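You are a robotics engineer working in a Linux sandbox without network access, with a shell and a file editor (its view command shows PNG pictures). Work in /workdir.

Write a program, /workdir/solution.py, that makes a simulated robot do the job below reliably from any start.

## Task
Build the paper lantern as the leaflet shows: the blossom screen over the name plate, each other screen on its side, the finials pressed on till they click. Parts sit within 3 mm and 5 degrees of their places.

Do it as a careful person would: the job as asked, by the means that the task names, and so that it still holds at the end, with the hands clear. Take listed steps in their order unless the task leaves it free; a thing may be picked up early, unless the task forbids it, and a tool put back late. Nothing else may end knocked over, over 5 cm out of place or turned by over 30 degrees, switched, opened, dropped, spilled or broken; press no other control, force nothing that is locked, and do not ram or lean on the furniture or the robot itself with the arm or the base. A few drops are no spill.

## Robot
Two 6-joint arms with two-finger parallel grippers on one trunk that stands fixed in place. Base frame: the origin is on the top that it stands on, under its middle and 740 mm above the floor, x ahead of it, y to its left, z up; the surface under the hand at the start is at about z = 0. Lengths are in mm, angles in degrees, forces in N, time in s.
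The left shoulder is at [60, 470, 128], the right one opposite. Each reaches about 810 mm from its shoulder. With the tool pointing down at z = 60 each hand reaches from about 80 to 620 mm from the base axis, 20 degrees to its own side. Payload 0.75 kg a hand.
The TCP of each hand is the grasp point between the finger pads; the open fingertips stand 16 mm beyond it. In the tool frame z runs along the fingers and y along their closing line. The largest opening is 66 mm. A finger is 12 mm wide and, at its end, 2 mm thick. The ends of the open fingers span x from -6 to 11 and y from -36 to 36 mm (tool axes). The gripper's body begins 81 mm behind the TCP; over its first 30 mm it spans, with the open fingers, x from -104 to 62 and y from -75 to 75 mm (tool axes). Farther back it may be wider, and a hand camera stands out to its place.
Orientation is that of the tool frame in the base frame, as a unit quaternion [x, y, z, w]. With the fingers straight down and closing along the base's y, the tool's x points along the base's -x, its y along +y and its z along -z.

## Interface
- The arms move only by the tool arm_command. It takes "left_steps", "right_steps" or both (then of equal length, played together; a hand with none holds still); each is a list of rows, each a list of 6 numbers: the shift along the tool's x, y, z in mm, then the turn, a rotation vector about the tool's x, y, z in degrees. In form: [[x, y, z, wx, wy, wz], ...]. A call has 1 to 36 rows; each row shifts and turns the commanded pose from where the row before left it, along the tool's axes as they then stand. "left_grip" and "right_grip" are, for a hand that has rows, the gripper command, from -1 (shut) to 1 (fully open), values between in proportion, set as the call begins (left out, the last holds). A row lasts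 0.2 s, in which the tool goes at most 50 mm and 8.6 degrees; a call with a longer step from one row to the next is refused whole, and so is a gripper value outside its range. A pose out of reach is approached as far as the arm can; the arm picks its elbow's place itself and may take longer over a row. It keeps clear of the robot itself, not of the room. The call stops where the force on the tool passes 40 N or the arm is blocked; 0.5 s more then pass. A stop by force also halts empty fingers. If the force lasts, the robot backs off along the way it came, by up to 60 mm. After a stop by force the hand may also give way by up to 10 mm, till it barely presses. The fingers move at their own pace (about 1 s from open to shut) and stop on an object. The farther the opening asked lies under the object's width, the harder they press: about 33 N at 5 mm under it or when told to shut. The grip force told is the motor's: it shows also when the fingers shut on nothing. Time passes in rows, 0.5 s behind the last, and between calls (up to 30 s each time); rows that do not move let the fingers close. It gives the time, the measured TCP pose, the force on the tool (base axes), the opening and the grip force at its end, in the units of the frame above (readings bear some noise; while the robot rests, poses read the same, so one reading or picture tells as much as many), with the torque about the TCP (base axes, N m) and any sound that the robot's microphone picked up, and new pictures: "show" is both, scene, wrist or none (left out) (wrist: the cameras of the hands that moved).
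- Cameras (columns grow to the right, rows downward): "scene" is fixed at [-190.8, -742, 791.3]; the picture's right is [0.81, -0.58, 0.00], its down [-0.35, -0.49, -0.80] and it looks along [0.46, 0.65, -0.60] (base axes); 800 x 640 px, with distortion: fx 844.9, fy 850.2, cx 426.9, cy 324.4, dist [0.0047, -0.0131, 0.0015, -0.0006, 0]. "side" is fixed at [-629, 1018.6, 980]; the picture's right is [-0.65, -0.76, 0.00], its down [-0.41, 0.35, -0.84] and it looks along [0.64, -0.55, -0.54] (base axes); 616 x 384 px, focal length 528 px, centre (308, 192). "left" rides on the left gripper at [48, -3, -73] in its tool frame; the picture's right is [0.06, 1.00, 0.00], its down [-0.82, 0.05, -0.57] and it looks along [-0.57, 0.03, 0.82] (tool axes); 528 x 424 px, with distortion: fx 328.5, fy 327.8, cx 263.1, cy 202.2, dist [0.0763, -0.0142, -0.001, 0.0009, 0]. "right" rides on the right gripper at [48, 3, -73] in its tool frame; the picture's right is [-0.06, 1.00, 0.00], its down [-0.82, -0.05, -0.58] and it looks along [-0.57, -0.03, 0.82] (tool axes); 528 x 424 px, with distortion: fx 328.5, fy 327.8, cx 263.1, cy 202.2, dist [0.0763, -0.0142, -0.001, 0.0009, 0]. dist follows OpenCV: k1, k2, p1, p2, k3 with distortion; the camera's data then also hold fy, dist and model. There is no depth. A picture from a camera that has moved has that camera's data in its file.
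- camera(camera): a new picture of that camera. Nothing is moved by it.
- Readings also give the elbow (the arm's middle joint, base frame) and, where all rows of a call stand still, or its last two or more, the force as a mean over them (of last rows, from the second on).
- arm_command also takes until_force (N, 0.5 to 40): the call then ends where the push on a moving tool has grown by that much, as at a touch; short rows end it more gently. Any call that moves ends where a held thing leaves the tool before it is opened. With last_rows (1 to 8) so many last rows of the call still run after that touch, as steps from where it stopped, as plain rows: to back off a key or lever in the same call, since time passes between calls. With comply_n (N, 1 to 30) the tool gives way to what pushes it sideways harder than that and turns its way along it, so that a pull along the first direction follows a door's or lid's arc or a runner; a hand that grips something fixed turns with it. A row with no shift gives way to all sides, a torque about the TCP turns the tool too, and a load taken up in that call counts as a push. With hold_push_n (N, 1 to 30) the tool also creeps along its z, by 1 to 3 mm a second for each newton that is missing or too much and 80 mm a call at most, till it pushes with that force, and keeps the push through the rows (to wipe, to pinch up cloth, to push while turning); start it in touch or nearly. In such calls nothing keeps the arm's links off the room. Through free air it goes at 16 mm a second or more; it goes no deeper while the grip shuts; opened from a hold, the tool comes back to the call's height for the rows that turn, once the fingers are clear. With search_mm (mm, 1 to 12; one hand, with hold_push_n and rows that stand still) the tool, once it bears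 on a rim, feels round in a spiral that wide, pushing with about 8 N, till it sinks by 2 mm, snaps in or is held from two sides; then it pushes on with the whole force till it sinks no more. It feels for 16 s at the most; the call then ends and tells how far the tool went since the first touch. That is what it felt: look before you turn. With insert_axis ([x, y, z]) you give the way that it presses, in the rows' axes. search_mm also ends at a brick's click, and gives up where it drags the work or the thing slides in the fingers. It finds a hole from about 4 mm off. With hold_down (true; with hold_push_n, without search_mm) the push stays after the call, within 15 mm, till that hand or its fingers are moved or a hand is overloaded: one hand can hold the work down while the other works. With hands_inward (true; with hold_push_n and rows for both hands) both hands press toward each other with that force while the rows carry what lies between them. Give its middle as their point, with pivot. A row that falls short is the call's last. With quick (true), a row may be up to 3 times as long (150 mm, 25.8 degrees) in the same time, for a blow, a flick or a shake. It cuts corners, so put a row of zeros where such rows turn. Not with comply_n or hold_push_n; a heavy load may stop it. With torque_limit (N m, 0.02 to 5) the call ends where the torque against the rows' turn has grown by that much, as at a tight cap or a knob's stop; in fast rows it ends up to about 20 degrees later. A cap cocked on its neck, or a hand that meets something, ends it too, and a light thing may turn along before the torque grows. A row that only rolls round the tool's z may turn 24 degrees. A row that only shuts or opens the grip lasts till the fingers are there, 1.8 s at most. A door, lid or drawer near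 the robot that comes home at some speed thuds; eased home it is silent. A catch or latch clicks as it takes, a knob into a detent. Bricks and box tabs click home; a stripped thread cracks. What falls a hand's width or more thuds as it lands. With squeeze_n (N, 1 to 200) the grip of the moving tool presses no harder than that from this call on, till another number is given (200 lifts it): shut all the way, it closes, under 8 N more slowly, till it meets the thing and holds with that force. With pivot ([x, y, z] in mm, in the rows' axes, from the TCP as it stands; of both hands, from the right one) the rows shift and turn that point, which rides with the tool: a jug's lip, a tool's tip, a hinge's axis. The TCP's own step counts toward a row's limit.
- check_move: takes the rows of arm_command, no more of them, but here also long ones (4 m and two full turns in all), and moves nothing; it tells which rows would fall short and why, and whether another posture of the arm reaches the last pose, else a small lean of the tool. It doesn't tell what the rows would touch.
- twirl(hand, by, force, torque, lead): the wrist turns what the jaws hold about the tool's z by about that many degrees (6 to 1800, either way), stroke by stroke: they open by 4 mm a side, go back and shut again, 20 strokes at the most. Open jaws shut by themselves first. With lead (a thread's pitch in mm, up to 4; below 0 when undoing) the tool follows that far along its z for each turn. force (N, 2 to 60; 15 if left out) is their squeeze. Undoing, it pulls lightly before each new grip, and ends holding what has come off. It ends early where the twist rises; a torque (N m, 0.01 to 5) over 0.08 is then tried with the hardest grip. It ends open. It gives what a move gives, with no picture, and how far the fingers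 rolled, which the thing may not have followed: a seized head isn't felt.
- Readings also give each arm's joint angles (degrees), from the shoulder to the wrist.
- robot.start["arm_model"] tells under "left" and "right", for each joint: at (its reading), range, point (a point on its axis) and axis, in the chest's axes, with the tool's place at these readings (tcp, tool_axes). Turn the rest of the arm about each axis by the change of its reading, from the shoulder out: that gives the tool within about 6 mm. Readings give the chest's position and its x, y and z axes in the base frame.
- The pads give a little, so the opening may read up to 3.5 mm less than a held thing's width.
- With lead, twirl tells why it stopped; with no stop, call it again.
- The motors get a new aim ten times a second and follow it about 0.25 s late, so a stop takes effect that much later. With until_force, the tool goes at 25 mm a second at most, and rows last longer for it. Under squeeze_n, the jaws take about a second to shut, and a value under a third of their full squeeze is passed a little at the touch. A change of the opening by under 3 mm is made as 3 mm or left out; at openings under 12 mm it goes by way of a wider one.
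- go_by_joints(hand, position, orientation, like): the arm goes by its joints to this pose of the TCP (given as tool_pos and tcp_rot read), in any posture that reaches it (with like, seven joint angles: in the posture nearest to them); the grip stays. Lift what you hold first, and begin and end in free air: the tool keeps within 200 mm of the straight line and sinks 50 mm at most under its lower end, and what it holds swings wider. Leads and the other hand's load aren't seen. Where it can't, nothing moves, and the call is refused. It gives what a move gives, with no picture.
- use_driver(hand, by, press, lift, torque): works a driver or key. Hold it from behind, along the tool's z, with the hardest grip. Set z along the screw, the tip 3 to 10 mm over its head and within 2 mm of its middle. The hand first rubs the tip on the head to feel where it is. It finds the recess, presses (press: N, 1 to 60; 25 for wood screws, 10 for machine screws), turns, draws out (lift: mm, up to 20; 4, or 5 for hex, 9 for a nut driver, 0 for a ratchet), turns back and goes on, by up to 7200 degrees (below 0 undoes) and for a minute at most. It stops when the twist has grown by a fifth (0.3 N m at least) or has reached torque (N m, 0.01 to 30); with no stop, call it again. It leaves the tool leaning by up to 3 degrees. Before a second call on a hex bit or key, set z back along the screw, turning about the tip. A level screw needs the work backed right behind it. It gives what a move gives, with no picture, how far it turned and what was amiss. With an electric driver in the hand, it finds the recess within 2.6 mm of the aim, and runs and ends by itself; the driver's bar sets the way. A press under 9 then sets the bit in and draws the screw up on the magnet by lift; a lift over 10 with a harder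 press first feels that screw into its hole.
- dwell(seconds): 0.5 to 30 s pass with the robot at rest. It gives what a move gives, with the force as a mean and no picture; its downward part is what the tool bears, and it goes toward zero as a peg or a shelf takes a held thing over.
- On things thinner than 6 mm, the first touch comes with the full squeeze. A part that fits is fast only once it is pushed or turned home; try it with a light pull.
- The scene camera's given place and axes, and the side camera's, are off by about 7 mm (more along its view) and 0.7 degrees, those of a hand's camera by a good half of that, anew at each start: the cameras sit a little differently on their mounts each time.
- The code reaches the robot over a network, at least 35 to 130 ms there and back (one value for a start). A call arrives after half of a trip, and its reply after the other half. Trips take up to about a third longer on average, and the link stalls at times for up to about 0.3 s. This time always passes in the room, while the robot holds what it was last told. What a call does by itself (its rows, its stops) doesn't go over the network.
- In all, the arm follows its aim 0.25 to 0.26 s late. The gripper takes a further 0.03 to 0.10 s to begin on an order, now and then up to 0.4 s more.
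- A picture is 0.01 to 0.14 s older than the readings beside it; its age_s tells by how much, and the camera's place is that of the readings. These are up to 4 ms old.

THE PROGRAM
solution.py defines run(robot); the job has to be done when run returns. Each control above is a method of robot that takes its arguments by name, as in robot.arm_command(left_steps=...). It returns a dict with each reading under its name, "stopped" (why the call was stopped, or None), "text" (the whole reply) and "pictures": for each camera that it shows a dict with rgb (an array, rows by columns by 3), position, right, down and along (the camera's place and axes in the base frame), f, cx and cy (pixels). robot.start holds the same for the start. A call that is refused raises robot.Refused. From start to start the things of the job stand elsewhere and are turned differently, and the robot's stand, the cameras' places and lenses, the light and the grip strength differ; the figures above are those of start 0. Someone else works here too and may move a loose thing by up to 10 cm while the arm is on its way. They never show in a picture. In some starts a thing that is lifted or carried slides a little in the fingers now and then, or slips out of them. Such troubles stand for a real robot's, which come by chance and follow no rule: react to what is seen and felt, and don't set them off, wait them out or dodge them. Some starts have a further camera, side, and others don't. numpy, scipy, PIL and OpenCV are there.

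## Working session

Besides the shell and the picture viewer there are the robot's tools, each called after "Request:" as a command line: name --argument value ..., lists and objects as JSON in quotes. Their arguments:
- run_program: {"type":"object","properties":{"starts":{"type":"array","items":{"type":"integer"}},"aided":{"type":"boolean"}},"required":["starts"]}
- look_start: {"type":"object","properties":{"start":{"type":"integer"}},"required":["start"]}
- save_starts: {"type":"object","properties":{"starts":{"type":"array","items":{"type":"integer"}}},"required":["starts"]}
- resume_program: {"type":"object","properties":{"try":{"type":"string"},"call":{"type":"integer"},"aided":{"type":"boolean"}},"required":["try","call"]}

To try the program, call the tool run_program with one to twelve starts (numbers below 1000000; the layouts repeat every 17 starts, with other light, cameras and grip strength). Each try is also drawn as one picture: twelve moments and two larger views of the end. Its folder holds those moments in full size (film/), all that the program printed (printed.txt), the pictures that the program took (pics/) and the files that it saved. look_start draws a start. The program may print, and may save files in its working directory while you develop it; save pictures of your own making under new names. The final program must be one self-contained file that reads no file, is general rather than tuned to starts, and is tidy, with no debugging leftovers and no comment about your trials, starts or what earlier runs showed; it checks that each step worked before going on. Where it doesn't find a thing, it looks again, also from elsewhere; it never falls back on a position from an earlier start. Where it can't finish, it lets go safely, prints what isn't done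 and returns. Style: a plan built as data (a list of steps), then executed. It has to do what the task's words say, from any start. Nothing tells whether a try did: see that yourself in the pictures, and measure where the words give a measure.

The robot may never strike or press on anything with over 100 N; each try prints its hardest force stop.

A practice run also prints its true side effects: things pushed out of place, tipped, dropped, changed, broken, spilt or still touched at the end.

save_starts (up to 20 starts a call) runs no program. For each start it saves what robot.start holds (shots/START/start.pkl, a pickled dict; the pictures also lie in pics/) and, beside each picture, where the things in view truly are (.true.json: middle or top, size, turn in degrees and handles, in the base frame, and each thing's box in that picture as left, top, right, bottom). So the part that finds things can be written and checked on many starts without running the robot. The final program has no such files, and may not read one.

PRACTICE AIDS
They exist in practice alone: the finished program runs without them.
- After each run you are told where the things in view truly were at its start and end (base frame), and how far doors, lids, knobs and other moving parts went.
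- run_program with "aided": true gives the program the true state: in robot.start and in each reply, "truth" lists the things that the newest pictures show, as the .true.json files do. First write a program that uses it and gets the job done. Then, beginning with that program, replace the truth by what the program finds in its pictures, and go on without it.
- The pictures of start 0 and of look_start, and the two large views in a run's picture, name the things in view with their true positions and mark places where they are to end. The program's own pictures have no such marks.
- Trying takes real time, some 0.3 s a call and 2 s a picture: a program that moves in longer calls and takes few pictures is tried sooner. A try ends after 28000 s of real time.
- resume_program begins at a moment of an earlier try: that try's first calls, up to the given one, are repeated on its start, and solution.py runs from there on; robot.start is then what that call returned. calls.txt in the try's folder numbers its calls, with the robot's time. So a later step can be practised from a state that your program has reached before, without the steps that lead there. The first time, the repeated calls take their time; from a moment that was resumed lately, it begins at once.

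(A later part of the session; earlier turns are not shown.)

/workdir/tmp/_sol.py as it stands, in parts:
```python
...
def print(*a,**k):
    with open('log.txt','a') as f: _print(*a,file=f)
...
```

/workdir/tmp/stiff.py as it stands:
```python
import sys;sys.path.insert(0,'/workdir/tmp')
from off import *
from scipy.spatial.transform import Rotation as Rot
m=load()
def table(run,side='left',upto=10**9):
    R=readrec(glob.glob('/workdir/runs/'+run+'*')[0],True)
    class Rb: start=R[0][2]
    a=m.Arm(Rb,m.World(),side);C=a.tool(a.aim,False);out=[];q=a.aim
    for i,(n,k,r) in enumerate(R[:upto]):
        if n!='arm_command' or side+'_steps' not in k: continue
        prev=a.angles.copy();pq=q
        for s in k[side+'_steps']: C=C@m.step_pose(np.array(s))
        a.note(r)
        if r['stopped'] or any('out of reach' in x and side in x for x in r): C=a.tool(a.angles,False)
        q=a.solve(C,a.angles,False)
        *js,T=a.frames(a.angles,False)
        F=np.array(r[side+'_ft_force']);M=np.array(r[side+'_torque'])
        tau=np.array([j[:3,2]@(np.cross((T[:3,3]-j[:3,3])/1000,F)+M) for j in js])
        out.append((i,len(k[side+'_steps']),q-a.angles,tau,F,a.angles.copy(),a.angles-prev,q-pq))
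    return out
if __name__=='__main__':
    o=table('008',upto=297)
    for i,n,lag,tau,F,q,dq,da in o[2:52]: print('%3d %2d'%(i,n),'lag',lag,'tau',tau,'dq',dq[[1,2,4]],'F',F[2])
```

```bash
cd /workdir && cat src/d_arm.py
```

```text
# ---------------------------------------------------------------- an arm

JOINT_ERROR = (1.0, 1.2, 1.2, 1.2, 1.5, 3.5)        # how far a joint may truly be from its reading
HAND_SLACK = (0.6, 0.6, 0.6, 0.15, 0.15, 0.15)
MOUNT_ERROR = (3.0, 3.0, 3.5, 0.45, 0.45, 0.45)
MOST_SWING, LEAST_BEND = 75.5, 28.0                 # the waist clears the body, the elbow stays bent
READY = np.array([45.0, 0, 90, 0, 90, 0])
FIXED = np.zeros(6)
OPEN, WRIST = 66.0, 200.0
HOUSING = np.array([*itertools.product(np.linspace(-104, 62, 9), np.linspace(-75, 75, 8), (-81, -111)),
                    *itertools.product((38, 58), (-12, 0, 12), [-66])])
MOST_ROWS = 36


class Trouble(Exception):
    """A step did not go as meant."""


def lens_pose(picture):
    return square_up(picture["position"], picture["right"], picture["down"], picture["along"])


class Arm:
    """One arm, its true pose kept in the world's tree, and its ways of moving."""

    def __init__(self, robot, world, side):
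        self.robot, self.world, self.side = robot, world, side
        start = robot.start
        model = start["arm_model"][side]
        self.used = [k for k, axis in enumerate(model["axis"]) if any(axis)]
        self.limits = np.array(model["range"], float)[self.used].T + [[3], [-3]]
        self.limits[1, 0], self.limits[0, 2] = MOST_SWING, LEAST_BEND
        chest = square_up(start["chest position"], *start["chest axes"])
        self.shoulder = apply(chest, model["point"][1])
        self.links, self.joints, before = [], [], np.eye(4)
        for k, error in zip(self.used, JOINT_ERROR):
            z = unit(model["axis"][k])
            x = unit(np.cross(z, np.eye(3)[np.abs(z).argmin()]))
            frame = chest @ square_up(model["point"][k], x, np.cross(z, x), z)
            self.links.append(inverse(before) @ frame @ turn(Z, -model["at"][k]))
            parent = self.joints[-1] if self.joints else None
            self.joints.append(world.add("joint", parent, self.links[-1], (0, 0, 0, 0, 0, error)))
            before = frame
        self.links.append(inverse(before) @ chest @ square_up(model["tcp"], *model["tool_axes"]))
        self.hand = world.add("hand", self.joints[-1], self.links[-1], HAND_SLACK)
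        self.fingers = [world.add("finger", self.hand, np.eye(4), FIXED, finger_shape(s)) for s in (1, -1)]
        self.angles = np.zeros(6)
        self.aim = np.array(model["at"])[self.used]
        mount = inverse(self.tool(self.aim, true=False)) @ lens_pose(start["pictures"][side])
        self.camera = world.add("camera", self.hand, mount, MOUNT_ERROR)
        self.note(start)
        self.aim = self.nearest(pose(self.hand.place, FINGERS_DOWN), true=False)
        self.bias, self.load, self.partner = np.zeros(6), None, None

    # ---- kinematics

    def frames(self, angles, true=True):
        """The joints' frames and the tool's: where they truly are, or where they are read to be."""
        T, frames = np.eye(4), []
        for link, joint, angle, now in zip(self.links, self.joints, angles, self.angles):
            T = T @ (joint.local @ turn(Z, angle - now) if true else link @ turn(Z, angle))
            frames.append(T)
        return frames + [T @ (self.hand.local if true else self.links[-1])]

    def tool(self, angles, true=True):
        return self.frames(angles, true)[-1]

    def nearest(self, target, seed=None, true=True):
        """The joint angles that bring the tool to target's place, turned from it as little as the limits ask."""
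        angles = np.array(self.angles if seed is None else seed, float)
        low, high = self.limits[:, :5] if true else np.full((2, 5), np.inf) * [[-1], [1]]
        weight, stride, last = np.array([1, 1, 1, 0.2, 0.2, 0.2]), 20.0, np.zeros(5)
        for _ in range(60):
            *joints, T = self.frames(angles, true)
            axes, points = np.array([F[:3, 2] for F in joints]), np.array([F[:3, 3] for F in joints])
            J = np.hstack([np.radians(np.cross(axes, T[:3, 3] - points)) @ T[:3, :3], axes @ T[:3, :3]]).T
            room = np.c_[np.clip([low - angles[:5], high - angles[:5]], -stride, stride), [-360, 360]]
            room[1] = np.maximum(room[1], room[0] + 1e-6)
            change = lsq_linear(weight[:, None] * J, weight * step_between(T, target), room, method="bvls").x
            angles = np.r_[angles[:5] + change[:5], wrap(angles[5] + change[5])]
            if length(change) < 0.02:
                break
            stride, last = stride * (0.6 if change[:5] @ last < 0 else 1), change[:5]
        return np.clip(angles, *self.limits) if true else angles

    def strain(self, target):
        """By how many degrees the tool has to lean away from target to get to its place."""
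        miss = step_between(self.tool(self.nearest(target, READY)), target)
        return length(miss[3:]) if length(miss[:3]) < 2 else np.inf

    def within_reach(self, target, seed=None):
        angles = self.nearest(target, seed)
        if length(self.tool(angles)[:3, 3] - target[:3, 3]) > 2:
            raise Trouble(f"the {self.side} arm cannot reach {np.round(target[:3, 3])}")
        return angles

    def bearing(self, place):
        return np.degrees(np.arctan2(*(place - self.shoulder)[1::-1]))

    # ---- readings

    def note(self, reply):
        def value(name):
            return reply[f"{self.side}_{name}"]

        reading = pose(value("tool_pos"), Rotation.from_quat(value("tcp_rot")).as_matrix())
        angles = self.nearest(reading, np.array(value("joint angles"))[self.used], true=False)
        change, self.angles = angles - self.angles, angles
        for joint, degrees in zip(self.joints, change):
            joint.local = joint.local @ turn(Z, degrees)
        self.world.fade(self.hand, self.links[-1], 0.99 * np.exp(-length(change) / 25), HAND_SLACK)
        self.gap, self.force, self.text = value("finger_gap"), np.array(value("ft_force")), reply["text"]
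        self.heard = " ".join(line for line in self.text.splitlines() if line.startswith("heard"))
        for finger, side in zip(self.fingers, (1, -1)):
            finger.local = shift(y=side * self.gap / 2)

    def view(self):
        return View(self.robot.camera(camera=self.side)["pictures"][self.side], self.camera)

    def body(self, gap):
        """Points that outline the hand, in the tool's axes."""
        finger = np.array([(x * (5 + 0.28 * back) + 2.4 - 0.08 * back, gap / 2 + y * (1.7 + 0.45 * back), 16 - back)
                           for x in (-1, 0, 1) for y in (0.2, 1) for back in range(0, 57, 8)])
        return np.vstack([finger, finger * [1, -1, 1], HOUSING])

    def outline(self):
        held = [apply(self.load.local, self.load.shape.corners)] if self.load else []
        return np.vstack([self.body(self.gap), *held])

    def balls(self, angles):
        """Middles and radii of balls that cover the arm."""
        *joints, T = self.frames(angles)
        spine = [F[:3, 3] for F in (joints[1], joints[2], joints[4])] + [apply(T, (0, 0, -120))]
        links = np.vstack([np.linspace(a, b, 8) for a, b in zip(spine, spine[1:])])
        hand = apply(T, self.outline())
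        return np.vstack([links, hand]), np.r_[np.full(len(links), 55), np.full(len(hand), 5)]

    # ---- moves

    def droop(self, angles):
        """By how much each joint rests short of its aim: what weight does, and what friction adds either way."""
        T = self.tool(angles)
        reach = length((T[:3, 3] - WRIST * T[:3, 2] - self.shoulder)[:2])
        weight = np.array([0, 0.46 - 0.0029 * reach, 0.38, 0, -0.87, 0])
        return weight, np.array([0.13, 0.0014 * reach, 0.3, 0.12, 0.18, 0.12])

    def forget_aim(self):
        self.aim, self.bias = self.angles + self.droop(self.angles)[0], np.zeros(6)

    def play(self, aims, gap=None, **options):
        """Send one row for each set of joint aims; raises Trouble if the arm is stopped or falls short."""
        if gap is not None:
            options[f"{self.side}_grip"] = float(np.clip(2 * gap / OPEN - 1, -1, 1))
        for first in range(0, len(aims), MOST_ROWS):
            chunk = aims[first:first + MOST_ROWS]
            poses = [self.tool(angles, true=False) for angles in (self.aim, *chunk)]
            options[f"{self.side}_steps"] = [step_between(A, B).tolist() for A, B in zip(poses, poses[1:])]
            reply = self.robot.arm_command(**options)
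            self.note(reply)
            self.partner.note(reply)
            self.aim = chunk[-1]
            if reply["stopped"] or f"{self.side} hand out of reach" in self.text:
                self.forget_aim()
                raise Trouble(f"the {self.side} arm did not get through: {reply['stopped'] or 'out of reach'}")

    def rows_to(self, start, end, pace):
        """Joint aims from start to end, no more than pace mm a row."""
        count = 1
        while True:
            aims = np.linspace(start, end, count + 1)
            poses = [self.tool(angles, true=False) for angles in aims]
            steps = np.array([step_between(A, B) for A, B in zip(poses, poses[1:])]).reshape(-1, 2, 3)
            excess = (np.linalg.norm(steps, axis=2) / [pace, 7.5]).max()
            if excess <= 1:
                return list(aims[1:])
            count = int(np.ceil(count * excess))

    def line(self, start, target, spacing=30):
        """Joint angles along the straight way from the pose at start to target."""
        T = self.tool(start)
        step = step_between(T, target)
        count = int(max(length(step[:3]) / spacing, length(step[3:]) / 7)) + 1
        way = [start]
        for k in range(1, count + 1):
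            way.append(self.within_reach(T @ step_pose(step * k / count), way[-1]))
        return way[1:]

    def follow(self, way, pace, **options):
        aims = [self.aim]
        for angles in way:
            aims += self.rows_to(aims[-1], np.clip(angles, *(self.limits + [[-1.2], [1.2]])), pace)
        self.play(aims[1:] + aims[-1:], **options)

    def route(self, target, height):
        """Joint angles that lead up till the hand and its load are above height, across, and down to target."""
        points = self.outline()

        def raised(T):
            return shift(z=max(0, height - apply(T, points)[:, 2].min())) @ T

        end = self.within_reach(target, READY)
        rise = self.line(self.angles, raised(self.hand.pose))
        fall = self.line(end, raised(self.tool(end)))[::-1]
        across = np.linspace(rise[-1], fall[0], int(np.abs(fall[0] - rise[-1])[:3].max() / 6) + 2)[1:-1]
        return [*rise, *(self.nearest(raised(self.tool(angles)), angles) for angles in across), *fall, end]

    def travel(self, way, gap=None):
        self.follow([angles + self.droop(angles)[0] for angles in way], 35, gap=gap)
        weight, friction = self.droop(self.angles)
        self.bias = np.zeros(6)
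        if np.any(np.abs(self.aim - self.angles - weight) > friction + 1.5):
            self.forget_aim()

    def ease(self, target, pace=4, free=True, **options):
        """Go straight and slowly to target, leading each joint by its friction; in free air, learn its bias."""
        way = self.line(self.angles, target, 10)
        weight, friction = self.droop(way[-1])
        start = before = self.angles
        lead = np.clip(self.aim - start - weight - self.bias, -friction, friction)
        aims = []
        for angles in way:
            lead = np.clip(lead + (angles - before) / 0.1 * friction, -friction, friction)
            aims.append(angles + weight + self.bias + lead)
            before = angles
        self.follow(aims, pace, **options)
        if free:
            lag = self.aim - self.angles - weight
            slid = (self.angles - start) * np.sign(lead) > 0.15
            seen = np.where(slid, lag - lead, np.clip(self.bias, lag - friction, lag + friction))
            self.bias = np.clip(self.bias + 0.6 * (seen - self.bias), -2, 2)

    def set_gap(self, gap, **options):
        self.play([self.aim] * 6, gap, **options)
```

```bash
cd /workdir && cat src/f_work.py
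```

```text
# ---------------------------------------------------------------- how each kind of part is handled

def hand_pose(place, yaw, tilt=0):
    """Fingers down at place, the camera looking towards yaw, the fingertips swung that way by tilt."""
    return pose(place) @ turn(Z, yaw) @ pose(axes=FINGERS_DOWN) @ turn(Y, -tilt)


def up(T, height):
    return shift(z=height) @ T


# grasps: hand poses in the part's axes; width, opening: finger gaps; symmetry: degrees after which it is alike;
# lift: how far it is drawn straight out; stages: heights over its seat at which it meets something, highest first
Handling = namedtuple("Handling", "grasps width opening symmetry lift stages")
HANDLING = {
    "post": Handling([hand_pose((0, 0, 108), yaw, tilt) for yaw in range(0, 360, 90)
                      for tilt in (0, 8, -8, 16, -16, 24, -24)], 20, 36, 360, 25, [TENON]),
    "crown": Handling([turn(Z, side) @ hand_pose((0, CROWN_BAR, 18), yaw, tilt) for side in range(0, 360, 90)
                       for yaw in (0, 180) for tilt in (0, 12)], 28.7, 44, 90, 25, [POST_TOP - POST_BODY]),
    "finial": Handling([hand_pose((0, 0, 21), yaw, tilt) for yaw in range(0, 360, 20)
                        for tilt in (0, 10, -10, 20, -20, 30)], 22.8, 38, 20, 25, [11]),
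    **dict.fromkeys(SCREENS, Handling(
        [turn(Z, yaw) @ hand_pose((-along, 0, SCREEN_HEIGHT - 2), 0, tilt) for yaw in (0, 180)
         for along in (18, 28) for tilt in (10, 18, 26, 34, 42)], 6, 26, 180, 30,
        [POST_TOP - TENON, POST_BODY - TENON])),
}
FLAT = np.array([1.0, 1, 0, 0, 0, 0.6])             # the ways a thing can move on the table
SLIDING = np.array([1.0, 0.1, 1, 0.3, 0.8, 0.2])    # the ways it can move between the pads
ELBOW_ROOM = 25.0                                   # what the arms keep between them


class Workshop:
    """The robot with its knowledge of the table, and the things it can do there."""

    def __init__(self, robot):
        self.world = World()
        self.left, self.right = (Arm(robot, self.world, side) for side in ("left", "right"))
        self.left.partner, self.right.partner = self.right, self.left
        self.things = []
        for arm in (self.left, self.right):
            fit(self.world, [View(robot.start["pictures"][arm.side], arm.camera)], starts=8)

    def add(self, name, parent, local, spread):
        self.things.append(self.world.add(name, parent, local, spread, SHAPES[name]))
        return self.things[-1]

    def named(self, name):
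        return [thing for thing in self.things if thing.name == name]

    @property
    def base(self):
        return self.named("base")[0]

    def standing(self):
        """The things that are known and that no hand holds."""
        return [t for t in self.things if t.shape and t not in (self.left.load, self.right.load)]

    # ---- room to move

    def safe_height(self):
        return 22 + max([150] + [apply(t.pose, t.shape.corners)[:, 2].max() for t in self.standing()])

    def room(self, points, ignore=None):
        """How far points keep from all that stands on the table."""
        least = 60.0
        for thing in self.standing():
            local = apply(inverse(thing.pose), points)
            corners = thing.shape.corners
            local = local[((local > corners.min(0) - least) & (local < corners.max(0) + least)).all(1)]
            if thing is not ignore and len(local):
                least = min(least, *(solid.distance(local).min() for solid in thing.shape.solids))
        return least

    def apart(self, arm, way, others=None):
        """How far arm keeps from the other arm along a way."""
        other = arm.partner
        middles, radii = (np.concatenate(c) for c in zip(*map(other.balls, others or [other.angles])))
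        return min((cdist(own, middles) - size[:, None] - radii).min() for own, size in map(arm.balls, way))

    def go(self, arm, target, gap=None):
        way = arm.route(target, self.safe_height())
        if self.apart(arm, way) < ELBOW_ROOM:
            self.park(arm.partner)
        arm.travel(way, gap)

    def park(self, arm):
        """Draw an arm back to its own side of the table."""
        place = arm.shoulder + [230, -0.1 * arm.shoulder[1], 130]
        if length(arm.hand.place - place) > 40:
            arm.travel(arm.route(hand_pose(place, 0), self.safe_height()))

    # ---- looking

    def look(self, *arms):
        views = [arm.view() for arm in arms]
        for thing in self.standing():
            if thing.parent is None and "rack" not in thing.name:
                self.world.loosen(thing, 0.3 * FLAT)
        for arm in (self.left, self.right):
            if arm.load:
                self.world.loosen(arm.load, 0.7 * SLIDING, inverse(arm.load.local))
        fit(self.world, views)
        self.views, self.seen = views, support(self.world, views)

    def eye_pose(self, arm, point, distance, yaw, tilt):
        """A hand pose whose camera sees point clear of the fingers."""
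        T = hand_pose((0, 0, 0), yaw, tilt)
        T[:3, 3] = point - distance * (T @ turn(Y, -16))[:3, 2] - apply(T, arm.camera.local[:3, 3])
        return T

    def watch(self, arm, point, across=None, drop=0):
        """Bring arm's camera to where it sees point well, if possible square to the direction across.

        The other hand stays free to sink by drop.
        """
        other = arm.partner
        others = other.line(other.angles, up(other.hand.pose, -drop), 40) + [other.angles]
        ahead = arm.bearing(point)
        options = []
        for swing, tilt, distance in itertools.product(range(-40, 41, 20), (25, 35, 45, 55), (230, 270, 310, 360)):
            T = self.eye_pose(arm, point, distance, ahead + swing, tilt)
            sight = unit(point - (T @ arm.camera.local)[:3, 3])
            cost = abs(swing) / 40 + abs(tilt - 45) / 10 + distance / 30
            options.append((cost + (0 if across is None else 6 * abs(sight @ across)), T, sight))
        for _, T, sight in sorted(options, key=lambda option: option[0]):
            ray = point - np.outer(np.arange(40, 220, 8), sight)
            if self.room(ray) > 0 and self.room(apply(T, arm.body(OPEN))) > 25 and arm.strain(T) < 1:
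                way = arm.route(T, self.safe_height())
                if min(self.apart(arm, way[-1:], others), self.apart(arm, way)) > ELBOW_ROOM:
                    print("watch", np.round(T[:3, 3]), round(180 - lean(T)), round(length(T[:3, 3] - point)))
                    return arm.travel(way, OPEN)
        print("NO WATCH")

    # ---- choosing a grasp

    def awkwardness(self, arm, hand, rise, handling, part, strictness):
        """What speaks against having the hand at this pose and up to rise above it."""
        strain = max(arm.strain(hand), arm.strain(up(hand, rise)))
        if strain > 14:
            return np.inf
        body = arm.body(handling.opening)
        room = self.room(np.vstack([apply(up(hand, rise * k), body) for k in (0, 0.5, 1)]), part)
        swing, _, bend, _, pitch, roll = arm.nearest(up(hand, rise), READY)
        cramp = 2 * max(0, swing - 73) + max(0, pitch - 105) + max(0, 45 - bend) / 2
        return strictness * (strain + cramp / 10) + 6 * max(0, 6 - room) + abs(roll) / 30

    def best_grasp(self, arm, part, seat=None):
        """The cost, the grasp and the one of seat's equivalents that suit arm best for bringing part there."""
        handling, known = HANDLING[part.name], {}

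        def putting(hand):
            key = np.round(hand, 2).tobytes()
            if key not in known:
                known[key] = self.awkwardness(arm, hand, handling.stages[0] + 16, handling, part, 12)
            return known[key]

        seats = [seat @ turn(Z, degrees) for degrees in range(0, 360, handling.symmetry)]
        best = (np.inf, None, None)
        for grasp in sorted(handling.grasps, key=lambda grasp: -lean(grasp)):
            cost = (180 - lean(grasp)) / 3
            if cost < best[0]:
                cost += self.awkwardness(arm, part.pose @ grasp, handling.lift, handling, part, 2)
            if cost < best[0]:
                chosen = min(seats, key=lambda S: putting(S @ grasp))
                best = min(best, (cost + putting(chosen @ grasp), grasp, chosen), key=lambda option: option[0])
        return best

    # ---- taking and putting

    def check_hold(self, arm):
        width = HANDLING[arm.load.name].width
        if not width - 3.8 < arm.gap < width + 2.5:
            raise Trouble(f"the fingers do not hold the {arm.load.name}")

    def take(self, arm, part, grasp):
        handling = HANDLING[part.name]
        self.go(arm, up(part.pose @ grasp, 75), handling.opening)
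        self.look(arm)
        arm.ease(up(part.pose @ grasp, 38), 12)
        self.look(arm)
        arm.ease(up(part.pose @ grasp, 20), 8)
        arm.ease(up(part.pose @ grasp, 8), 6)
        arm.ease(part.pose @ grasp, free=False)
        print("TAKE", part.name, step_between(part.pose @ grasp, arm.hand.pose))
        arm.set_gap(0)
        offset = step_between(arm.hand.pose, part.pose @ grasp) * [1, 0, 1, 0, 1, 0]
        self.world.hang(part, arm.hand, step_pose(offset) @ inverse(grasp), FIXED)
        self.world.loosen(part, (1, 0.6, 1, 1.5, 1.5, 1.2), grasp)
        arm.load = part
        self.check_hold(arm)
        arm.ease(up(arm.hand.pose, handling.lift), 6, free=False)
        self.look(arm)
        print("  in hand", step_between(np.eye(4), part.local @ grasp), arm.gap)

    def let_go(self, arm, parent):
        part = arm.load
        arm.set_gap(HANDLING[part.name].opening)
        self.world.hang(part, parent, inverse(parent.pose) @ part.pose if parent else part.pose, (1, 1, 1.5, 1, 1, 1))
        arm.load = None
        arm.ease(up(arm.hand.pose, 55), 10, free=False)

    def insert(self, arm, seat):
        """Lower what arm holds into its seat, given in the base's axes."""
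        part, watcher = arm.load, arm.partner
        stages = HANDLING[part.name].stages

        def hand_at(height):
            return up(self.base.pose @ seat @ inverse(part.local), height)

        def miss():
            return step_between(self.base.pose @ seat, part.pose)

        self.go(arm, hand_at(stages[0] + 30))
        self.watch(watcher, up(self.base.pose @ seat, stages[-1])[:3, 3],
                   (self.base.pose @ seat)[:3, 0] if part.name in SCREENS else None, stages[0] + 30)
        self.world.loosen(part, 3 * SLIDING, inverse(part.local))
        self.look(arm, watcher)
        arm.ease(hand_at(stages[0] + 16))
        for stage in stages:
            for height in (9, 4.5, 3, 2.5, 2):
                arm.ease(hand_at(stage + height))
                self.look(arm, watcher)
                print("  hover", stage, height, miss(), self.world.spread(part, self.base))
                if height < 5 and length(miss()[:2]) < 0.9:
                    break
        for height in [stages[-1] - 7] + [20] * (part.name in SCREENS) + [0] * (part.name != "finial"):
            arm.ease(hand_at(height), free=False)
            self.look(arm, watcher)
            print("  down", height, miss(), arm.force)
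        if part.name == "finial":
            self.press(arm)
            self.look(arm, watcher)
            print("  pressed", miss(), arm.force)
        self.let_go(arm, self.base)
        self.look(arm, watcher)
        print("SEATED", part.name, miss())

    def press(self, arm):
        """Push down harder and harder till the part clicks, then take the push off."""
        start = arm.aim
        for depth in np.arange(4, 30, 2.0):
            arm.follow([arm.nearest(up(arm.tool(start), -depth), start)], 2)
            print("  press", depth, arm.hand.place, arm.force, arm.heard)
            if arm.heard or arm.force[2] > 31:
                break
        arm.follow([arm.nearest(up(arm.tool(start), -3), start)], 4)

    def put_down(self, arm, place):
        part = arm.load
        self.go(arm, up(place @ inverse(part.local), 30))
        self.look(arm)
        for height in (14, 6, 1.5):
            arm.ease(up(place @ inverse(part.local), height))
        arm.ease(up(place @ inverse(part.local), -0.5), free=False)
        print("PUT", step_between(place, part.pose), arm.force)
        self.let_go(arm, None)
        self.look(arm)

    def meeting_place(self):
        """A free spot on the table that both hands reach with ease."""
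        def cost(place):
            return sum(min(self.awkwardness(arm, hand_pose(place, arm.bearing(place) + swing, 10), 60,
                                            HANDLING["finial"], None, 2) for swing in (-60, 0, 60))
                       for arm in (self.left, self.right))

        spots = [np.array([x, y, 21.0]) for x in range(200, 441, 30) for y in range(-75, 76, 30)]
        return shift(*min((spot for spot in spots if self.room(spot[None]) > 40), key=cost)[:2])

    def fit_part(self, part, seat):
        arm = self.left
        if part.name == "finial":
            spot = self.meeting_place()
            cost, grasp, chosen = self.best_grasp(self.right, part, spot)
            print("relay", cost, spot[:3, 3])
            self.take(self.right, part, grasp)
            self.put_down(self.right, chosen)
        cost, grasp, chosen = self.best_grasp(arm, part, self.base.pose @ seat)
        print("grasp", part.name, round(cost, 1), 180 - lean(grasp), grasp[:3, 3])
        seat = inverse(self.base.pose) @ chosen
        self.take(arm, part, grasp)
        self.insert(arm, seat)
```

```bash
cd /workdir && cat tmp/mk.sh tmp/rec.py tmp/dev.py tmp/e6.py tmp/off.py tmp/mo.py tmp/ev.py
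```

```text
#!/bin/bash
# usage: mk.sh extra.py ...
cd /workdir; cat src/*.py tmp/rec.py "$@" > solution.py; python3 -m py_compile solution.py


class Recorder:
    def __init__(s,robot):
        import pickle
        s.count=0;s._r=robot;s.start=robot.start;s.Refused=robot.Refused;s._f=open('rec.pkl','wb');s._p=pickle;s._save('start',{},robot.start)
    def _save(s,name,k,r):
        r=dict(r)
        if r.get('pictures'): r['pictures']={c:{**p,'rgb':cv2.imencode('.png',np.asarray(p['rgb']))[1]} for c,p in r['pictures'].items()}
        s._p.dump((name,k,r),s._f);s._f.flush()
    def __getattr__(s,name):
        def call(**k):
            s.count+=1
            try: r=getattr(s._r,name)(**k)
            except s._r.Refused as e:
                s._save(name,k,{'refused':str(e)});raise
            s._save(name,k,r);return r
        return call


import pickle,time,os
np.set_printoptions(precision=2,suppress=True,linewidth=200)
_print=print
def print(*a,**k):
    with open('log.txt','a') as f: _print(*a,file=f)
def overlay(world,view,sc=2):
    e=expected_edges(world,view)
    o,s=find_edges(view,e,np.full(len(e.owner),4.))
    ok=((np.abs(o)<1.2)&(s>.15)).any(1)
    im=cv2.resize((255*(np.clip(view.rgb,0,255)/255)**.75).astype('u1')[...,::-1].copy(),None,fx=sc,fy=sc,interpolation=cv2.INTER_CUBIC)
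    for p,k in zip(e.pixel,ok):
        cv2.circle(im,tuple(np.round(((p+.5)*sc-.5)*16).astype(int)),16,(0,255,0) if k else (255,0,255),-1,cv2.LINE_AA,4)
    return im
_look=Workshop.look
def _dev_look(s,*arms,**k):
    r=_look(s,*arms,**k);n=s.left.robot.count
    print('look',n,''.join(a.side[0] for a in arms),' '.join(f'{t.name}:{a}/{b:.2f}' for t,(a,b) in s.seen.items() if a>5 and t.name!='finger'))
    for a,v in zip(arms,s.views): cv2.imwrite(f'o{n:03d}_{a.side}.jpg',overlay(s.world,v))
    return r
Workshop.look=_dev_look
def flat_pose(x,y,z,a): return shift(x,y,z)@turn(Z,a)
def seed_truth(s,T):
    f=[2,2,0,0,0,1.5]
    g=lambda k:[t for t in T if k in t['name']]
    P=lambda t:flat_pose(*t['centre'][:2],t['foot_top_z'][0],t['yaw'])
    s.add('base',None,P(g('base')[0]),f)
    c=np.mean([t['centre'] for t in g('post')],0);r=s.add('post rack',None,shift(*c[:2]),f)
    for t in g('post'): s.add('post',r,inverse(r.pose)@P(t),[.5,.5,0,.2,.2,.5])
    c=np.mean([t['centre'] for t in g('screen')],0);r=s.add('screen rack',None,shift(*c[:2]),f)
    for k in SCREENS: s.add(k,r,inverse(r.pose)@P(g(k+' ')[0]),[.5,.5,0,.5,0,.3])
    s.add('crown',None,P(g('crown')[0]),f)
    for t in g('finial'): s.add('finial',None,P(t),[2,2,0,0,0,0])
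def offs(arm): return np.array([heading(inverse(l@turn(Z,a))@j.local) for l,a,j in zip(arm.links,arm.angles,arm.joints)])
class _P(pickle.Pickler):
    def persistent_id(s,o):
        if isinstance(o,Recorder): return 'robot'
        if isinstance(o,type) and globals().get(o.__name__) is o: return 'c:'+o.__name__
        for k,v in SHAPES.items():
            if o is v: return 's:'+k
def dump_state(shop,extra=None):
    v,shop.views=getattr(shop,'views',None),None
    _P(open(f'state{shop.left.robot.count}.pkl','wb')).dump((shop,extra));shop.views=v
def load_state(f,robot):
    class U(pickle.Unpickler):
        def persistent_load(s,k): return robot if k=='robot' else globals()[k[2:]] if k[0]=='c' else SHAPES[k[2:]]
    return U(open(f,'rb')).load()
def run(robot):
    robot=Recorder(robot);s=Workshop(robot);L,R=s.left,s.right
    seed_truth(s,robot.start['truth'])
    s.go(R,s.eye_pose(R,s.named('screen rack')[0].place,330,65,15));s.look(R)
    s.go(R,s.eye_pose(R,s.base.place,330,70,35));s.look(R)
    s.go(L,s.eye_pose(L,s.named('crown')[0].place,330,-25,0));s.look(L)
    s.go(L,s.eye_pose(L,s.base.place,330,-60,10));s.look(L,R)
    steps=[(s.named('post')[i],shift(*CORNERS[k],BASE_TOP-TENON)@turn(Z,180+90*k)) for i,k in zip((3,2,1,0),(0,3,1,2))]
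    steps+=[(s.named(c)[0],turn(Z,90*k)@shift(62,0,BASE_TOP)@turn(Z,90)) for c,k in(('blue',2),('red',1),('pink',3),('green',0))]
    top=BASE_TOP-TENON+POST_BODY
    steps+=[(s.named('crown')[0],shift(z=top))]+[(f,shift(*c,top+CROWN_TOP)) for f,c in zip(s.named('finial'),CORNERS)]
    for i,(p,S) in enumerate(steps):
        dump_state(s,steps[i:]);s.fit_part(p,S)
    print(offs(L),offs(R))
import sys,types,pickle,glob,time,numpy as np,cv2
sys.path.insert(0,'/workdir/tmp')
np.set_printoptions(precision=2,suppress=True,linewidth=200)
def load(files=None):
    m=types.ModuleType('sol');sys.modules['sol']=m
    src=''.join(open(f).read() for f in (files or sorted(glob.glob('/workdir/src/*.py'))))
    open('/workdir/tmp/_sol.py','w').write(src)
    exec(compile(src,'/workdir/tmp/_sol.py','exec'),m.__dict__);return m
def overlay(m,world,view,sc=2):
    e=m.expected_edges(world,view)
    o,s=m.find_edges(view,e,np.full(len(e.owner),4.))
    ok=((np.abs(o)<1.2)&(s>.15)).any(1)
    im=cv2.resize((255*(np.clip(view.rgb,0,255)/255)**.75).astype('u1')[...,::-1].copy(),None,fx=sc,fy=sc,interpolation=cv2.INTER_CUBIC)
    for p,k in zip(e.pixel,ok):
        cv2.circle(im,tuple(np.round(((p+.5)*sc-.5)*16).astype(int)),16 if sc>1.2 else 10,(0,255,0) if k else (255,0,255),-1,cv2.LINE_AA,4)
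    return im
def mosaic(ims,nc,f='/workdir/tmp/a.png'):
    ims=list(ims)
    while len(ims)%nc: ims.append(ims[0]*0)
    cv2.imwrite(f,np.vstack([np.hstack(ims[i:i+nc]) for i in range(0,len(ims),nc)]))
def readrec(d,pics=True):
    out=[];f=open(d+'/rec.pkl','rb')
    while True:
        try: n,k,r=pickle.load(f)
        except Exception: return out
        if pics:
            for p in (r.get('pictures') or {}).values(): p['rgb']=cv2.imdecode(p['rgb'],1)
        out.append((n,k,r))

class Done(Exception): pass
class Replay:
    class Refused(Exception): pass
    def __init__(s,d,stop=None):
        s.R=readrec(glob.glob('/workdir/runs/'+d+'*')[0]);s.start=s.R[0][2];s.i=0;s.stop=stop
    def __getattr__(s,name):
        def call(**k):
            s.i+=1
            if s.i>=len(s.R) or (s.stop and s.i>s.stop): raise Done()
            n,kk,r=s.R[s.i]
            assert n==name and kk.get('camera')==k.get('camera'),(s.i,n,name)
            if 'refused' in r: raise s.Refused(r['refused'])
            return r
        return call
def replay(m,d,stop=None):
    import os
    r=Replay(d,stop);m.Recorder=lambda x:x
    os.makedirs('/workdir/runs/off',exist_ok=True);os.chdir('/workdir/runs/off')
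    try: m.run(r)
    except Done: pass
    os.chdir('/workdir');return r

class Rc:
    def __init__(s,r): s.r=r;s.start=r.start;s.Refused=r.Refused
    count=property(lambda s:s.r.i)
    def __getattr__(s,n): return getattr(s.r,n)
def from_state(m,run,n):
    m.Recorder=Rc;r=Replay(run);r.i=n
    return (r,)+m.load_state(glob.glob(f'/workdir/runs/{run}*/state{n}.pkl')[0],Rc(r))
import sys,cv2,numpy as np,glob
# mo.py dir scale ncols names...
d=glob.glob('/workdir/runs/'+sys.argv[1]+'*')[0];sc=float(sys.argv[2]);nc=int(sys.argv[3]);ims=[]
for n in sys.argv[4:]:
    n,*crop=n.split(':')
    f=sorted(glob.glob(d+'/'+n+'*'))[0];im=cv2.imread(f)
    if crop:
        x,y,w,h=map(int,crop[0].split(','));im=im[y:y+h,x:x+w]
    im=cv2.resize(im,None,fx=sc,fy=sc,interpolation=cv2.INTER_AREA if sc<1 else cv2.INTER_CUBIC);cv2.putText(im,f.split('/')[-1][:-4],(5,im.shape[0]-6),0,.5,(0,255,255),1);ims.append(im)
H=max(i.shape[0] for i in ims);W=max(i.shape[1] for i in ims)
ims=[np.pad(i,((0,H-i.shape[0]),(0,W-i.shape[1]),(0,0))) for i in ims]
while len(ims)%nc: ims.append(ims[0]*0)
cv2.imwrite('/workdir/tmp/a.png',np.vstack([np.hstack(ims[i:i+nc]) for i in range(0,len(ims),nc)]))
from off import *
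# events in a run: stops, sounds, out of reach
for d in sorted(glob.glob('runs/'+sys.argv[1]+'*')):
    R=readrec(d,False);print('==',d,len(R))
    for i,(n,k,r) in enumerate(R):
        ev=[x for x in(r.get('stopped'),r.get('heard'),r.get('refused')) if x]+[l for l in r.get('text','').split('\n') if 'out of reach' in l]
        if ev and ev!=['snap']:
            s='left' if 'left_steps' in k else 'right'
            print(i,s,r.get(s+'_tool_pos'),r.get(s+'_finger_gap'),[e[:90] for e in ev])
```

View /workdir/start0/pics/000_scene.png

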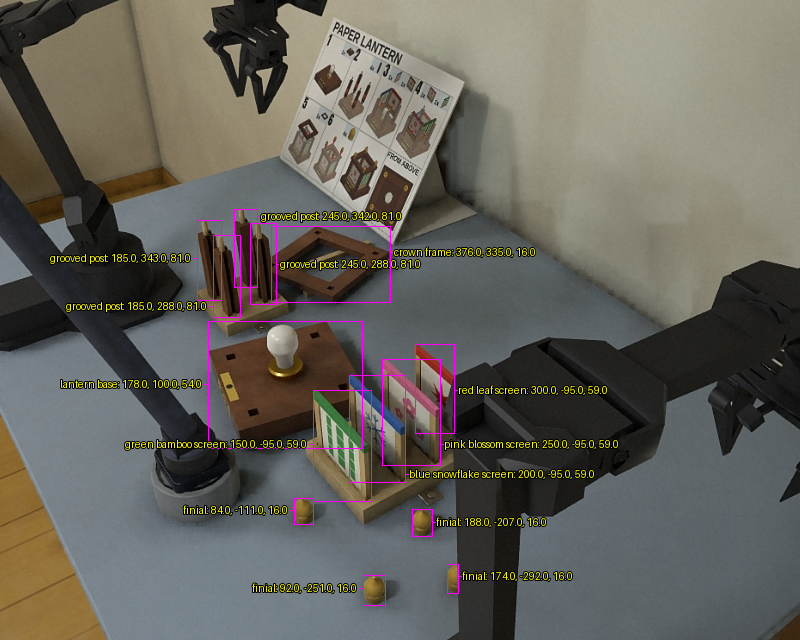

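```bash
cd /workdir && ls runs && ls runs/018_start2 | head -30 && ls shots/0 shots/0/pics && cat tmp/lay.py && python3 tmp/lay.py
```

```text
002_start10
003_start1
004_start1
005_start1
006_start1
007_start1
008_start1
009_start1
010_start1
010_start4
010_start8
011_start1
011_start4
012_start1
013_start1
014_start1
015_start1
016_start1
017_start1
018_start2
018_start3
018_start4
018_start5
018_start6
018_start8
calls.txt
film
film.png
log.txt
o002_right.jpg
o004_right.jpg
o006_left.jpg
o009_left.jpg
o009_right.jpg
o011_left.jpg
o013_left.jpg
o019_left.jpg
o024_left.jpg
o024_right.jpg
o028_left.jpg
o028_right.jpg
o031_left.jpg
o031_right.jpg
o034_left.jpg
o034_right.jpg
o037_left.jpg
o037_right.jpg
o041_left.jpg
o041_right.jpg
o043_left.jpg
o045_left.jpg
o051_left.jpg
o055_left.jpg
o055_right.jpg
o059_left.jpg
shots/0:
pics
start.pkl

shots/0/pics:
000_left.json
000_left.png
000_left.true.json
000_right.json
000_right.png
000_right.true.json
000_scene.json
000_scene.png
000_scene.true.json
000_side.json
000_side.png
000_side.true.json
import json,glob,pickle,numpy as np,cv2
for s in range(17):
    th={}
    for c in ['scene','side','left','right']:
        try: d=json.load(open(f'shots/{s}/pics/000_{c}.true.json'))
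        except: continue
        for t in d['things']:
            th[(t['name'],tuple(t['centre']))]=t
    st=pickle.load(open(f'shots/{s}/start.pkl','rb'))
    o=f'{s} '
    for k in sorted(th): 
        t=th[k]
        o+=t['name'].split()[-1 if 'lantern' in t['name'] else 0][:4]+'(%d,%d'%tuple(t['centre'][:2])+(')' if t['name']=='finial' else ',%d)'%t['yaw'])+' '
    print(o, 'side' in st['pictures'])
0 blue(200,-95,-90) crow(376,335,-68) fini(84,-111) fini(92,-251) fini(174,-292) fini(188,-207) gree(150,-95,-90) groo(185,288,-90) groo(185,343,-90) groo(245,288,180) groo(245,342,0) base(178,100,-102) pink(250,-95,-90) red(300,-95,-90)  True
1 blue(200,-95,-90) crow(379,315,-93) fini(152,-219) fini(187,-282) fini(298,-292) fini(318,-196) gree(150,-95,-90) groo(185,287,-90) groo(185,342,-90) groo(245,287,180) groo(245,342,0) base(234,127,-90) leaf(606,540,-89) pink(250,-95,-90) red(300,-95,-90)  True
2 blue(200,-95,-90) crow(380,336,-93) fini(97,-86) fini(151,-298) fini(174,-228) fini(386,-112) gree(150,-95,-90) groo(185,287,-90) groo(185,342,-90) groo(245,287,180) groo(245,342,0) base(225,114,-77) leaf(597,531,-90) pink(250,-95,-90) red(300,-95,-90)  True
3 blue(200,-145,-90) crow(380,285,-91) fini(173,-319) fini(210,-276) fini(296,-341) fini(312,-246) gree(150,-145,-90) groo(185,237,-90) groo(185,292,-90) groo(245,237,180) groo(245,292,0) base(250,71,-82) leaf(595,460,-88) pink(250,-145,-90) red(300,-145,-90)  True
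4 blue(200,-95,-90) crow(401,343,-90) fini(86,-267) fini(277,-186) fini(334,-103) fini(335,-237) gree(150,-95,-90) groo(185,287,-90) groo(185,342,-90) groo(245,287,180) groo(245,342,0) base(244,111,-108) leaf(594,537,-90) pink(250,-95,-90) red(300,-95,-90)  True
5 blue(200,-95,-90) crow(372,341,-95) fini(141,-200) fini(149,-264) fini(261,-258) fini(361,-117) gree(150,-95,-90) groo(185,288,-90) groo(185,343,-90) groo(245,288,180) groo(245,342,0) base(236,132,-92) leaf(594,532,-92) pink(250,-95,-90) red(300,-95,-90)  True
6 blue(200,-95,-90) crow(390,326,-90) fini(87,-133) fini(120,-289) fini(255,-205) fini(392,-224) gree(150,-95,-90) groo(185,287,-90) groo(185,342,-90) groo(245,287,180) groo(245,342,0) base(238,126,-93) leaf(592,505,-89) pink(250,-95,-90) red(300,-95,-90)  True
7 blue(200,-95,-90) crow(382,305,-89) fini(104,-136) fini(222,-212) fini(359,-85) fini(382,-138) gree(150,-95,-90) groo(185,288,-90) groo(185,343,-90) groo(245,288,180) groo(245,342,0) base(168,132,-105) leaf(595,536,-87) pink(250,-95,-90) red(300,-95,-90)  True
8 blue(200,-95,-90) crow(396,330,-87) fini(105,-168) fini(204,-215) fini(265,-191) fini(310,-245) gree(150,-95,-90) groo(185,287,-90) groo(185,342,-90) groo(245,287,180) groo(245,342,0) base(225,116,-99) leaf(609,540,-90) pink(250,-95,-90) red(300,-95,-90)  True
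9 blue(200,-95,-90) crow(395,320,-90) fini(103,-286) fini(119,-186) fini(359,-86) fini(389,-251) gree(150,-95,-90) groo(185,287,-90) groo(185,342,-90) groo(245,287,180) groo(245,342,0) base(190,139,-83) leaf(596,534,-88) pink(250,-95,-90) red(300,-95,-90)  True
10 blue(200,-95,-90) crow(390,316,-101) fini(79,-204) fini(155,-204) fini(167,-249) fini(327,-307) gree(150,-95,-90) groo(185,287,-90) groo(185,342,-90) groo(245,287,180) groo(245,342,0) base(173,97,-100) leaf(609,540,-90) pink(250,-95,-90) red(300,-95,-90)  True
11 blue(200,-145,-90) crow(391,254,-86) fini(143,-364) fini(179,-274) fini(328,-251) fini(389,-146) gree(150,-145,-90) groo(185,237,-90) groo(185,292,-90) groo(245,237,180) groo(245,292,0) base(211,52,-87) pink(250,-145,-90) red(300,-145,-90)  True
12 blue(200,-145,-90) crow(390,285,-93) fini(97,-182) fini(335,-282) fini(403,-147) gree(150,-145,-90) groo(185,237,-90) groo(185,292,-90) groo(245,237,180) groo(245,292,0) base(194,72,-80) leaf(593,489,-89) pink(250,-145,-90) red(300,-145,-90)  True
13 blue(200,-95,-90) crow(407,327,-94) fini(115,-140) fini(133,-183) fini(146,-305) fini(354,-193) gree(150,-95,-90) groo(185,287,-90) groo(185,342,-90) groo(245,287,180) groo(245,342,0) base(216,116,-103) leaf(606,517,-90) pink(250,-95,-90) red(300,-95,-90)  True
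14 blue(200,-95,-90) crow(397,334,-88) fini(108,-238) fini(302,-226) fini(335,-170) fini(396,-267) gree(150,-95,-90) groo(185,288,-90) groo(185,343,-90) groo(245,288,180) groo(245,342,0) base(223,117,-105) leaf(609,540,-90) pink(250,-95,-90) red(300,-95,-90)  True
15 blue(250,-95,-90) crow(443,315,-103) fini(163,-204) fini(239,-231) fini(286,-279) fini(408,-202) gree(200,-95,-90) groo(235,287,-90) groo(235,342,-90) groo(295,287,180) groo(295,342,0) base(218,103,-71) pink(300,-95,-90) red(350,-95,-90)  True
16 blue(200,-95,-90) crow(390,332,-90) fini(113,-253) fini(178,-223) fini(280,-211) fini(378,-107) gree(150,-95,-90) groo(185,288,-90) groo(185,343,-90) groo(245,288,180) groo(245,342,0) base(194,130,-85) leaf(591,541,-90) pink(250,-95,-90) red(300,-95,-90)  True
```

```bash
cd /workdir && cat tmp/stiff2.py; grep -h "press " runs/018_start2/log.txt | head -48; grep -h "^look" runs/018_start2/log.txt | awk 'NR%9==1' | cut -c1-220
```

```text
from stiff import *
R=readrec('/workdir/runs/008_start1',True)
class Rb: start=R[0][2]
a=m.Arm(Rb,m.World(),'left')
o=table('008',upto=297)
for i,n,lag,tau,F,q,dq,da in o[7:17]+o[23:33]+o[39:47]:
    C=a.tool(q+lag,False);T=a.tool(q,False);P=a.tool(q+lag-da,False);u=a.outward(T[:3,3]);B=np.array([u,np.cross(m.Z,u),m.Z])
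    print('%3d %2d'%(i,n),'q',q[[1,2,4]],'da',da[[1,2,4]],'dq',dq[[1,2,4]],'lag',lag[[1,2,4]],'cmdmove',B@(C-P)[:3,3],'err',B@(T-C)[:3,3],'F',B@F)
  press 4.0 [299.75  71.66 176.02] [ 2.5 -4.3  2.2] 
  press 6.0 [299.84  71.56 175.62] [ 2.3 -3.3  3.2] 
  press 8.0 [299.93  71.55 175.52] [ 2.5 -3.4  5. ] 
  press 10.0 [299.72  71.75 175.62] [ 2.7 -4.1  6.1] 
  press 12.0 [299.91  71.44 175.52] [ 2.1 -3.   7.6] 
  press 14.0 [299.9   71.53 175.43] [ 2.7 -3.7  9.1] 
  press 16.0 [299.89  71.53 175.42] [ 1.8 -2.9 10.6] 
  press 18.0 [299.88  71.53 175.32] [ 1.4 -1.7 11.8] 
  press 20.0 [300.26  71.02 174.93] [ 1.6 -1.9 13.1] 
  press 22.0 [300.15  71.11 174.55] [ 1.8 -3.2 14. ] 
  press 24.0 [300.15  71.31 173.93] [ 0.9 -2.3 13.6] 
  press 26.0 [300.23  71.21 172.42] [ 0.4 -2.8 14.3] 
  press 28.0 [300.22  71.22 172.3 ] [ 0.4 -2.7 16.2] 
  press 4.0 [273.94 190.36 178.35] [-0.1  0.5  5.9] 
  press 6.0 [274.33 189.84 178.17] [ 0.7 -1.7 10.6] 
  press 8.0 [275.2  188.93 177.67] [ 0.  -1.  11.7] 
  press 10.0 [274.39 189.74 174.67] [ 1.1 -0.5 10.8] 
  press 12.0 [274.77 189.22 174.49] [ 1.2 -0.5 14.2] 
  press 14.0 [274.86 189.21 174.4 ] [ 1.5 -0.3 15.6] 
  press 16.0 [275.24 189.01 173.7 ] [ 0.3  0.  17. ] heard: snap
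  press 4.0 [151.34 167.24 175.84] [-0.6 -0.2  5. ] 
  press 6.0 [151.42 166.53 175.03] [-0.3  0.  10.1] 
  press 8.0 [151.61 166.   174.94] [ 0.3 -0.8 11.8] 
  press 10.0 [151.7  165.78 174.75] [-0.1  0.2 13.9] 
  press 12.0 [151.97 164.95 174.26] [ 0.   0.4 17.2] 
  press 14.0 [152.36 164.83 173.27] [-0.8  0.4 16.6] heard: snap
  press 4.0 [180.07  43.83 175.04] [ 0.4 -3.4  5.9] 
  press 6.0 [179.67  44.01 174.96] [ 0.2 -3.9  7.2] 
  press 8.0 [179.67  43.91 174.83] [ 1.  -3.   9.4] 
  press 10.0 [179.67  44.09 174.74] [ 0.5 -3.9  9.4] 
  press 12.0 [179.67  43.88 174.63] [ 0.4 -1.6 11.9] 
  press 14.0 [179.67  43.77 174.54] [ 0.3 -1.3 11.7] 
  press 16.0 [179.76  43.56 174.24] [-0.4 -1.6 14.2] 
  press 18.0 [179.85  43.05 174.04] [-0.5 -1.3 14.8] 
  press 20.0 [180.05  43.14 173.54] [ 0.  -0.9 16.9] heard: snap
look 2 r base:148/0.91 post rack:28/0.96 post:12/0.58 post:9/0.78 post:31/0.90 post:28/0.89 screen rack:131/0.98 blue:157/0.87 red:131/0.98 pink:154/0.97 green:55/0.85 crown:121/0.95 finial:33/0.94 finial:17/1.00
look 31 lr base:252/0.96 post rack:19/0.95 post:9/1.00 post:41/0.93 post:23/0.91 post:282/0.91 screen rack:67/0.99 blue:90/0.87 red:110/0.95 pink:105/0.99 crown:107/0.94 finial:18/0.94
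look 62 lr base:459/0.85 post rack:22/0.86 post:49/0.96 post:18/0.89 post:192/0.83 post:130/0.84 screen rack:157/0.97 blue:179/0.90 red:127/1.00 pink:189/0.96 green:157/0.94 crown:57/0.89
look 93 lr base:244/0.89 post rack:149/0.90 post:82/0.72 post:245/0.86 post:138/0.80 post:266/0.89 screen rack:9/0.11 green:15/0.00 crown:122/0.96
look 122 l base:92/0.84 post rack:154/0.94 post:174/0.75 post:11/1.00 screen rack:29/0.90 crown:150/0.96 finial:7/1.00
look 154 l screen rack:81/0.99 blue:269/0.90 red:77/0.97 pink:192/0.92 green:188/0.78 finial:17/1.00
look 183 lr base:95/0.72 post rack:149/0.99 post:153/0.84 post:159/0.89 post:33/0.42 blue:139/0.99 crown:194/0.93
look 215 lr base:129/0.95 post:65/0.34 post:78/0.69 post:170/0.61 post:72/0.69 screen rack:55/0.98 blue:112/0.97 red:333/0.94 green:8/0.88 crown:76/0.89 finial:12/1.00
look 247 lr base:109/0.96 post:22/0.23 post:93/0.87 post:57/0.72 post:165/0.64 screen rack:62/0.98 blue:94/0.98 red:258/0.98 pink:262/0.91 crown:61/0.95 finial:14/0.93
look 275 l screen rack:259/0.89 green:50/0.94 finial:17/0.94 finial:24/0.96
look 306 lr base:33/0.97 post rack:8/1.00 post:101/0.76 post:111/0.88 post:70/0.87 screen rack:124/1.00 blue:174/0.82 red:141/1.00 green:314/0.92 crown:262/0.85 finial:22/0.91
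look 337 lr base:41/0.32 post:28/0.54 post:36/0.81 post:60/0.35 post:48/0.83 blue:49/1.00 red:19/0.79 pink:81/0.42 green:90/0.72 crown:554/0.89
look 370 r base:49/0.80 finial:80/0.94
look 414 lr post:11/0.27 post:19/0.74 post:38/0.58 screen rack:33/0.82 blue:31/1.00 green:60/0.57 crown:411/0.87 finial:93/0.58 finial:21/0.95
look 449 l screen rack:93/0.98 finial:70/0.59
look 487 r screen rack:19/1.00 finial:82/0.61
look 522 lr base:74/0.34 post:31/0.58 post:71/0.96 post:10/0.70 screen rack:6/0.83 blue:136/0.99 red:9/0.89 green:12/0.83 crown:430/0.92 finial:29/1.00 finial:83/0.66 finial:13/0.92
look 559 l screen rack:110/0.99 finial:49/0.84
```

View /workdir/shots/2/pics/000_side.png

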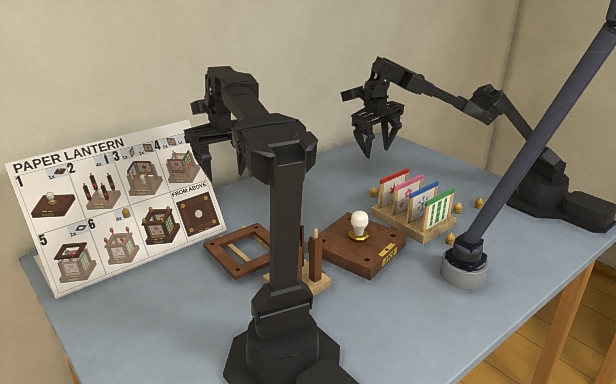

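```bash
cd /workdir && grep -n "finial" runs/018_start2/log.txt | sed -n '/^[0-9]*:look/p' | awk '{print $2,$3}' | tail -60 | tr '\n' ';'; python3 - <<'E'
import cv2,glob,numpy as np
d='/workdir/runs/018_start2/'
fs=sorted(glob.glob(d+'o*.jpg'))
print([f[-14:] for f in fs if 360<int(f.split('/')[-1][1:4])<420])
E
```

```text
343 lr;346 lr;350 lr;352 r;354 r;360 r;363 r;370 r;373 l;375 l;381 l;385 lr;389 lr;392 lr;395 lr;398 lr;414 lr;418 lr;420 r;422 r;428 r;431 r;438 r;441 l;443 l;449 l;453 lr;457 lr;460 lr;463 lr;473 lr;477 lr;479 r;481 r;487 r;490 r;497 r;500 l;502 l;508 l;512 lr;516 lr;519 lr;522 lr;531 lr;535 lr;537 r;539 r;545 r;547 r;554 r;557 l;559 l;565 l;569 lr;573 lr;576 lr;579 lr;591 lr;595 lr;['o363_right.jpg', 'o370_right.jpg', '/o373_left.jpg', '/o375_left.jpg', '/o381_left.jpg', '/o385_left.jpg', 'o385_right.jpg', '/o389_left.jpg', 'o389_right.jpg', '/o392_left.jpg', 'o392_right.jpg', '/o395_left.jpg', 'o395_right.jpg', '/o398_left.jpg', 'o398_right.jpg', '/o414_left.jpg', 'o414_right.jpg', '/o418_left.jpg', 'o418_right.jpg']
```

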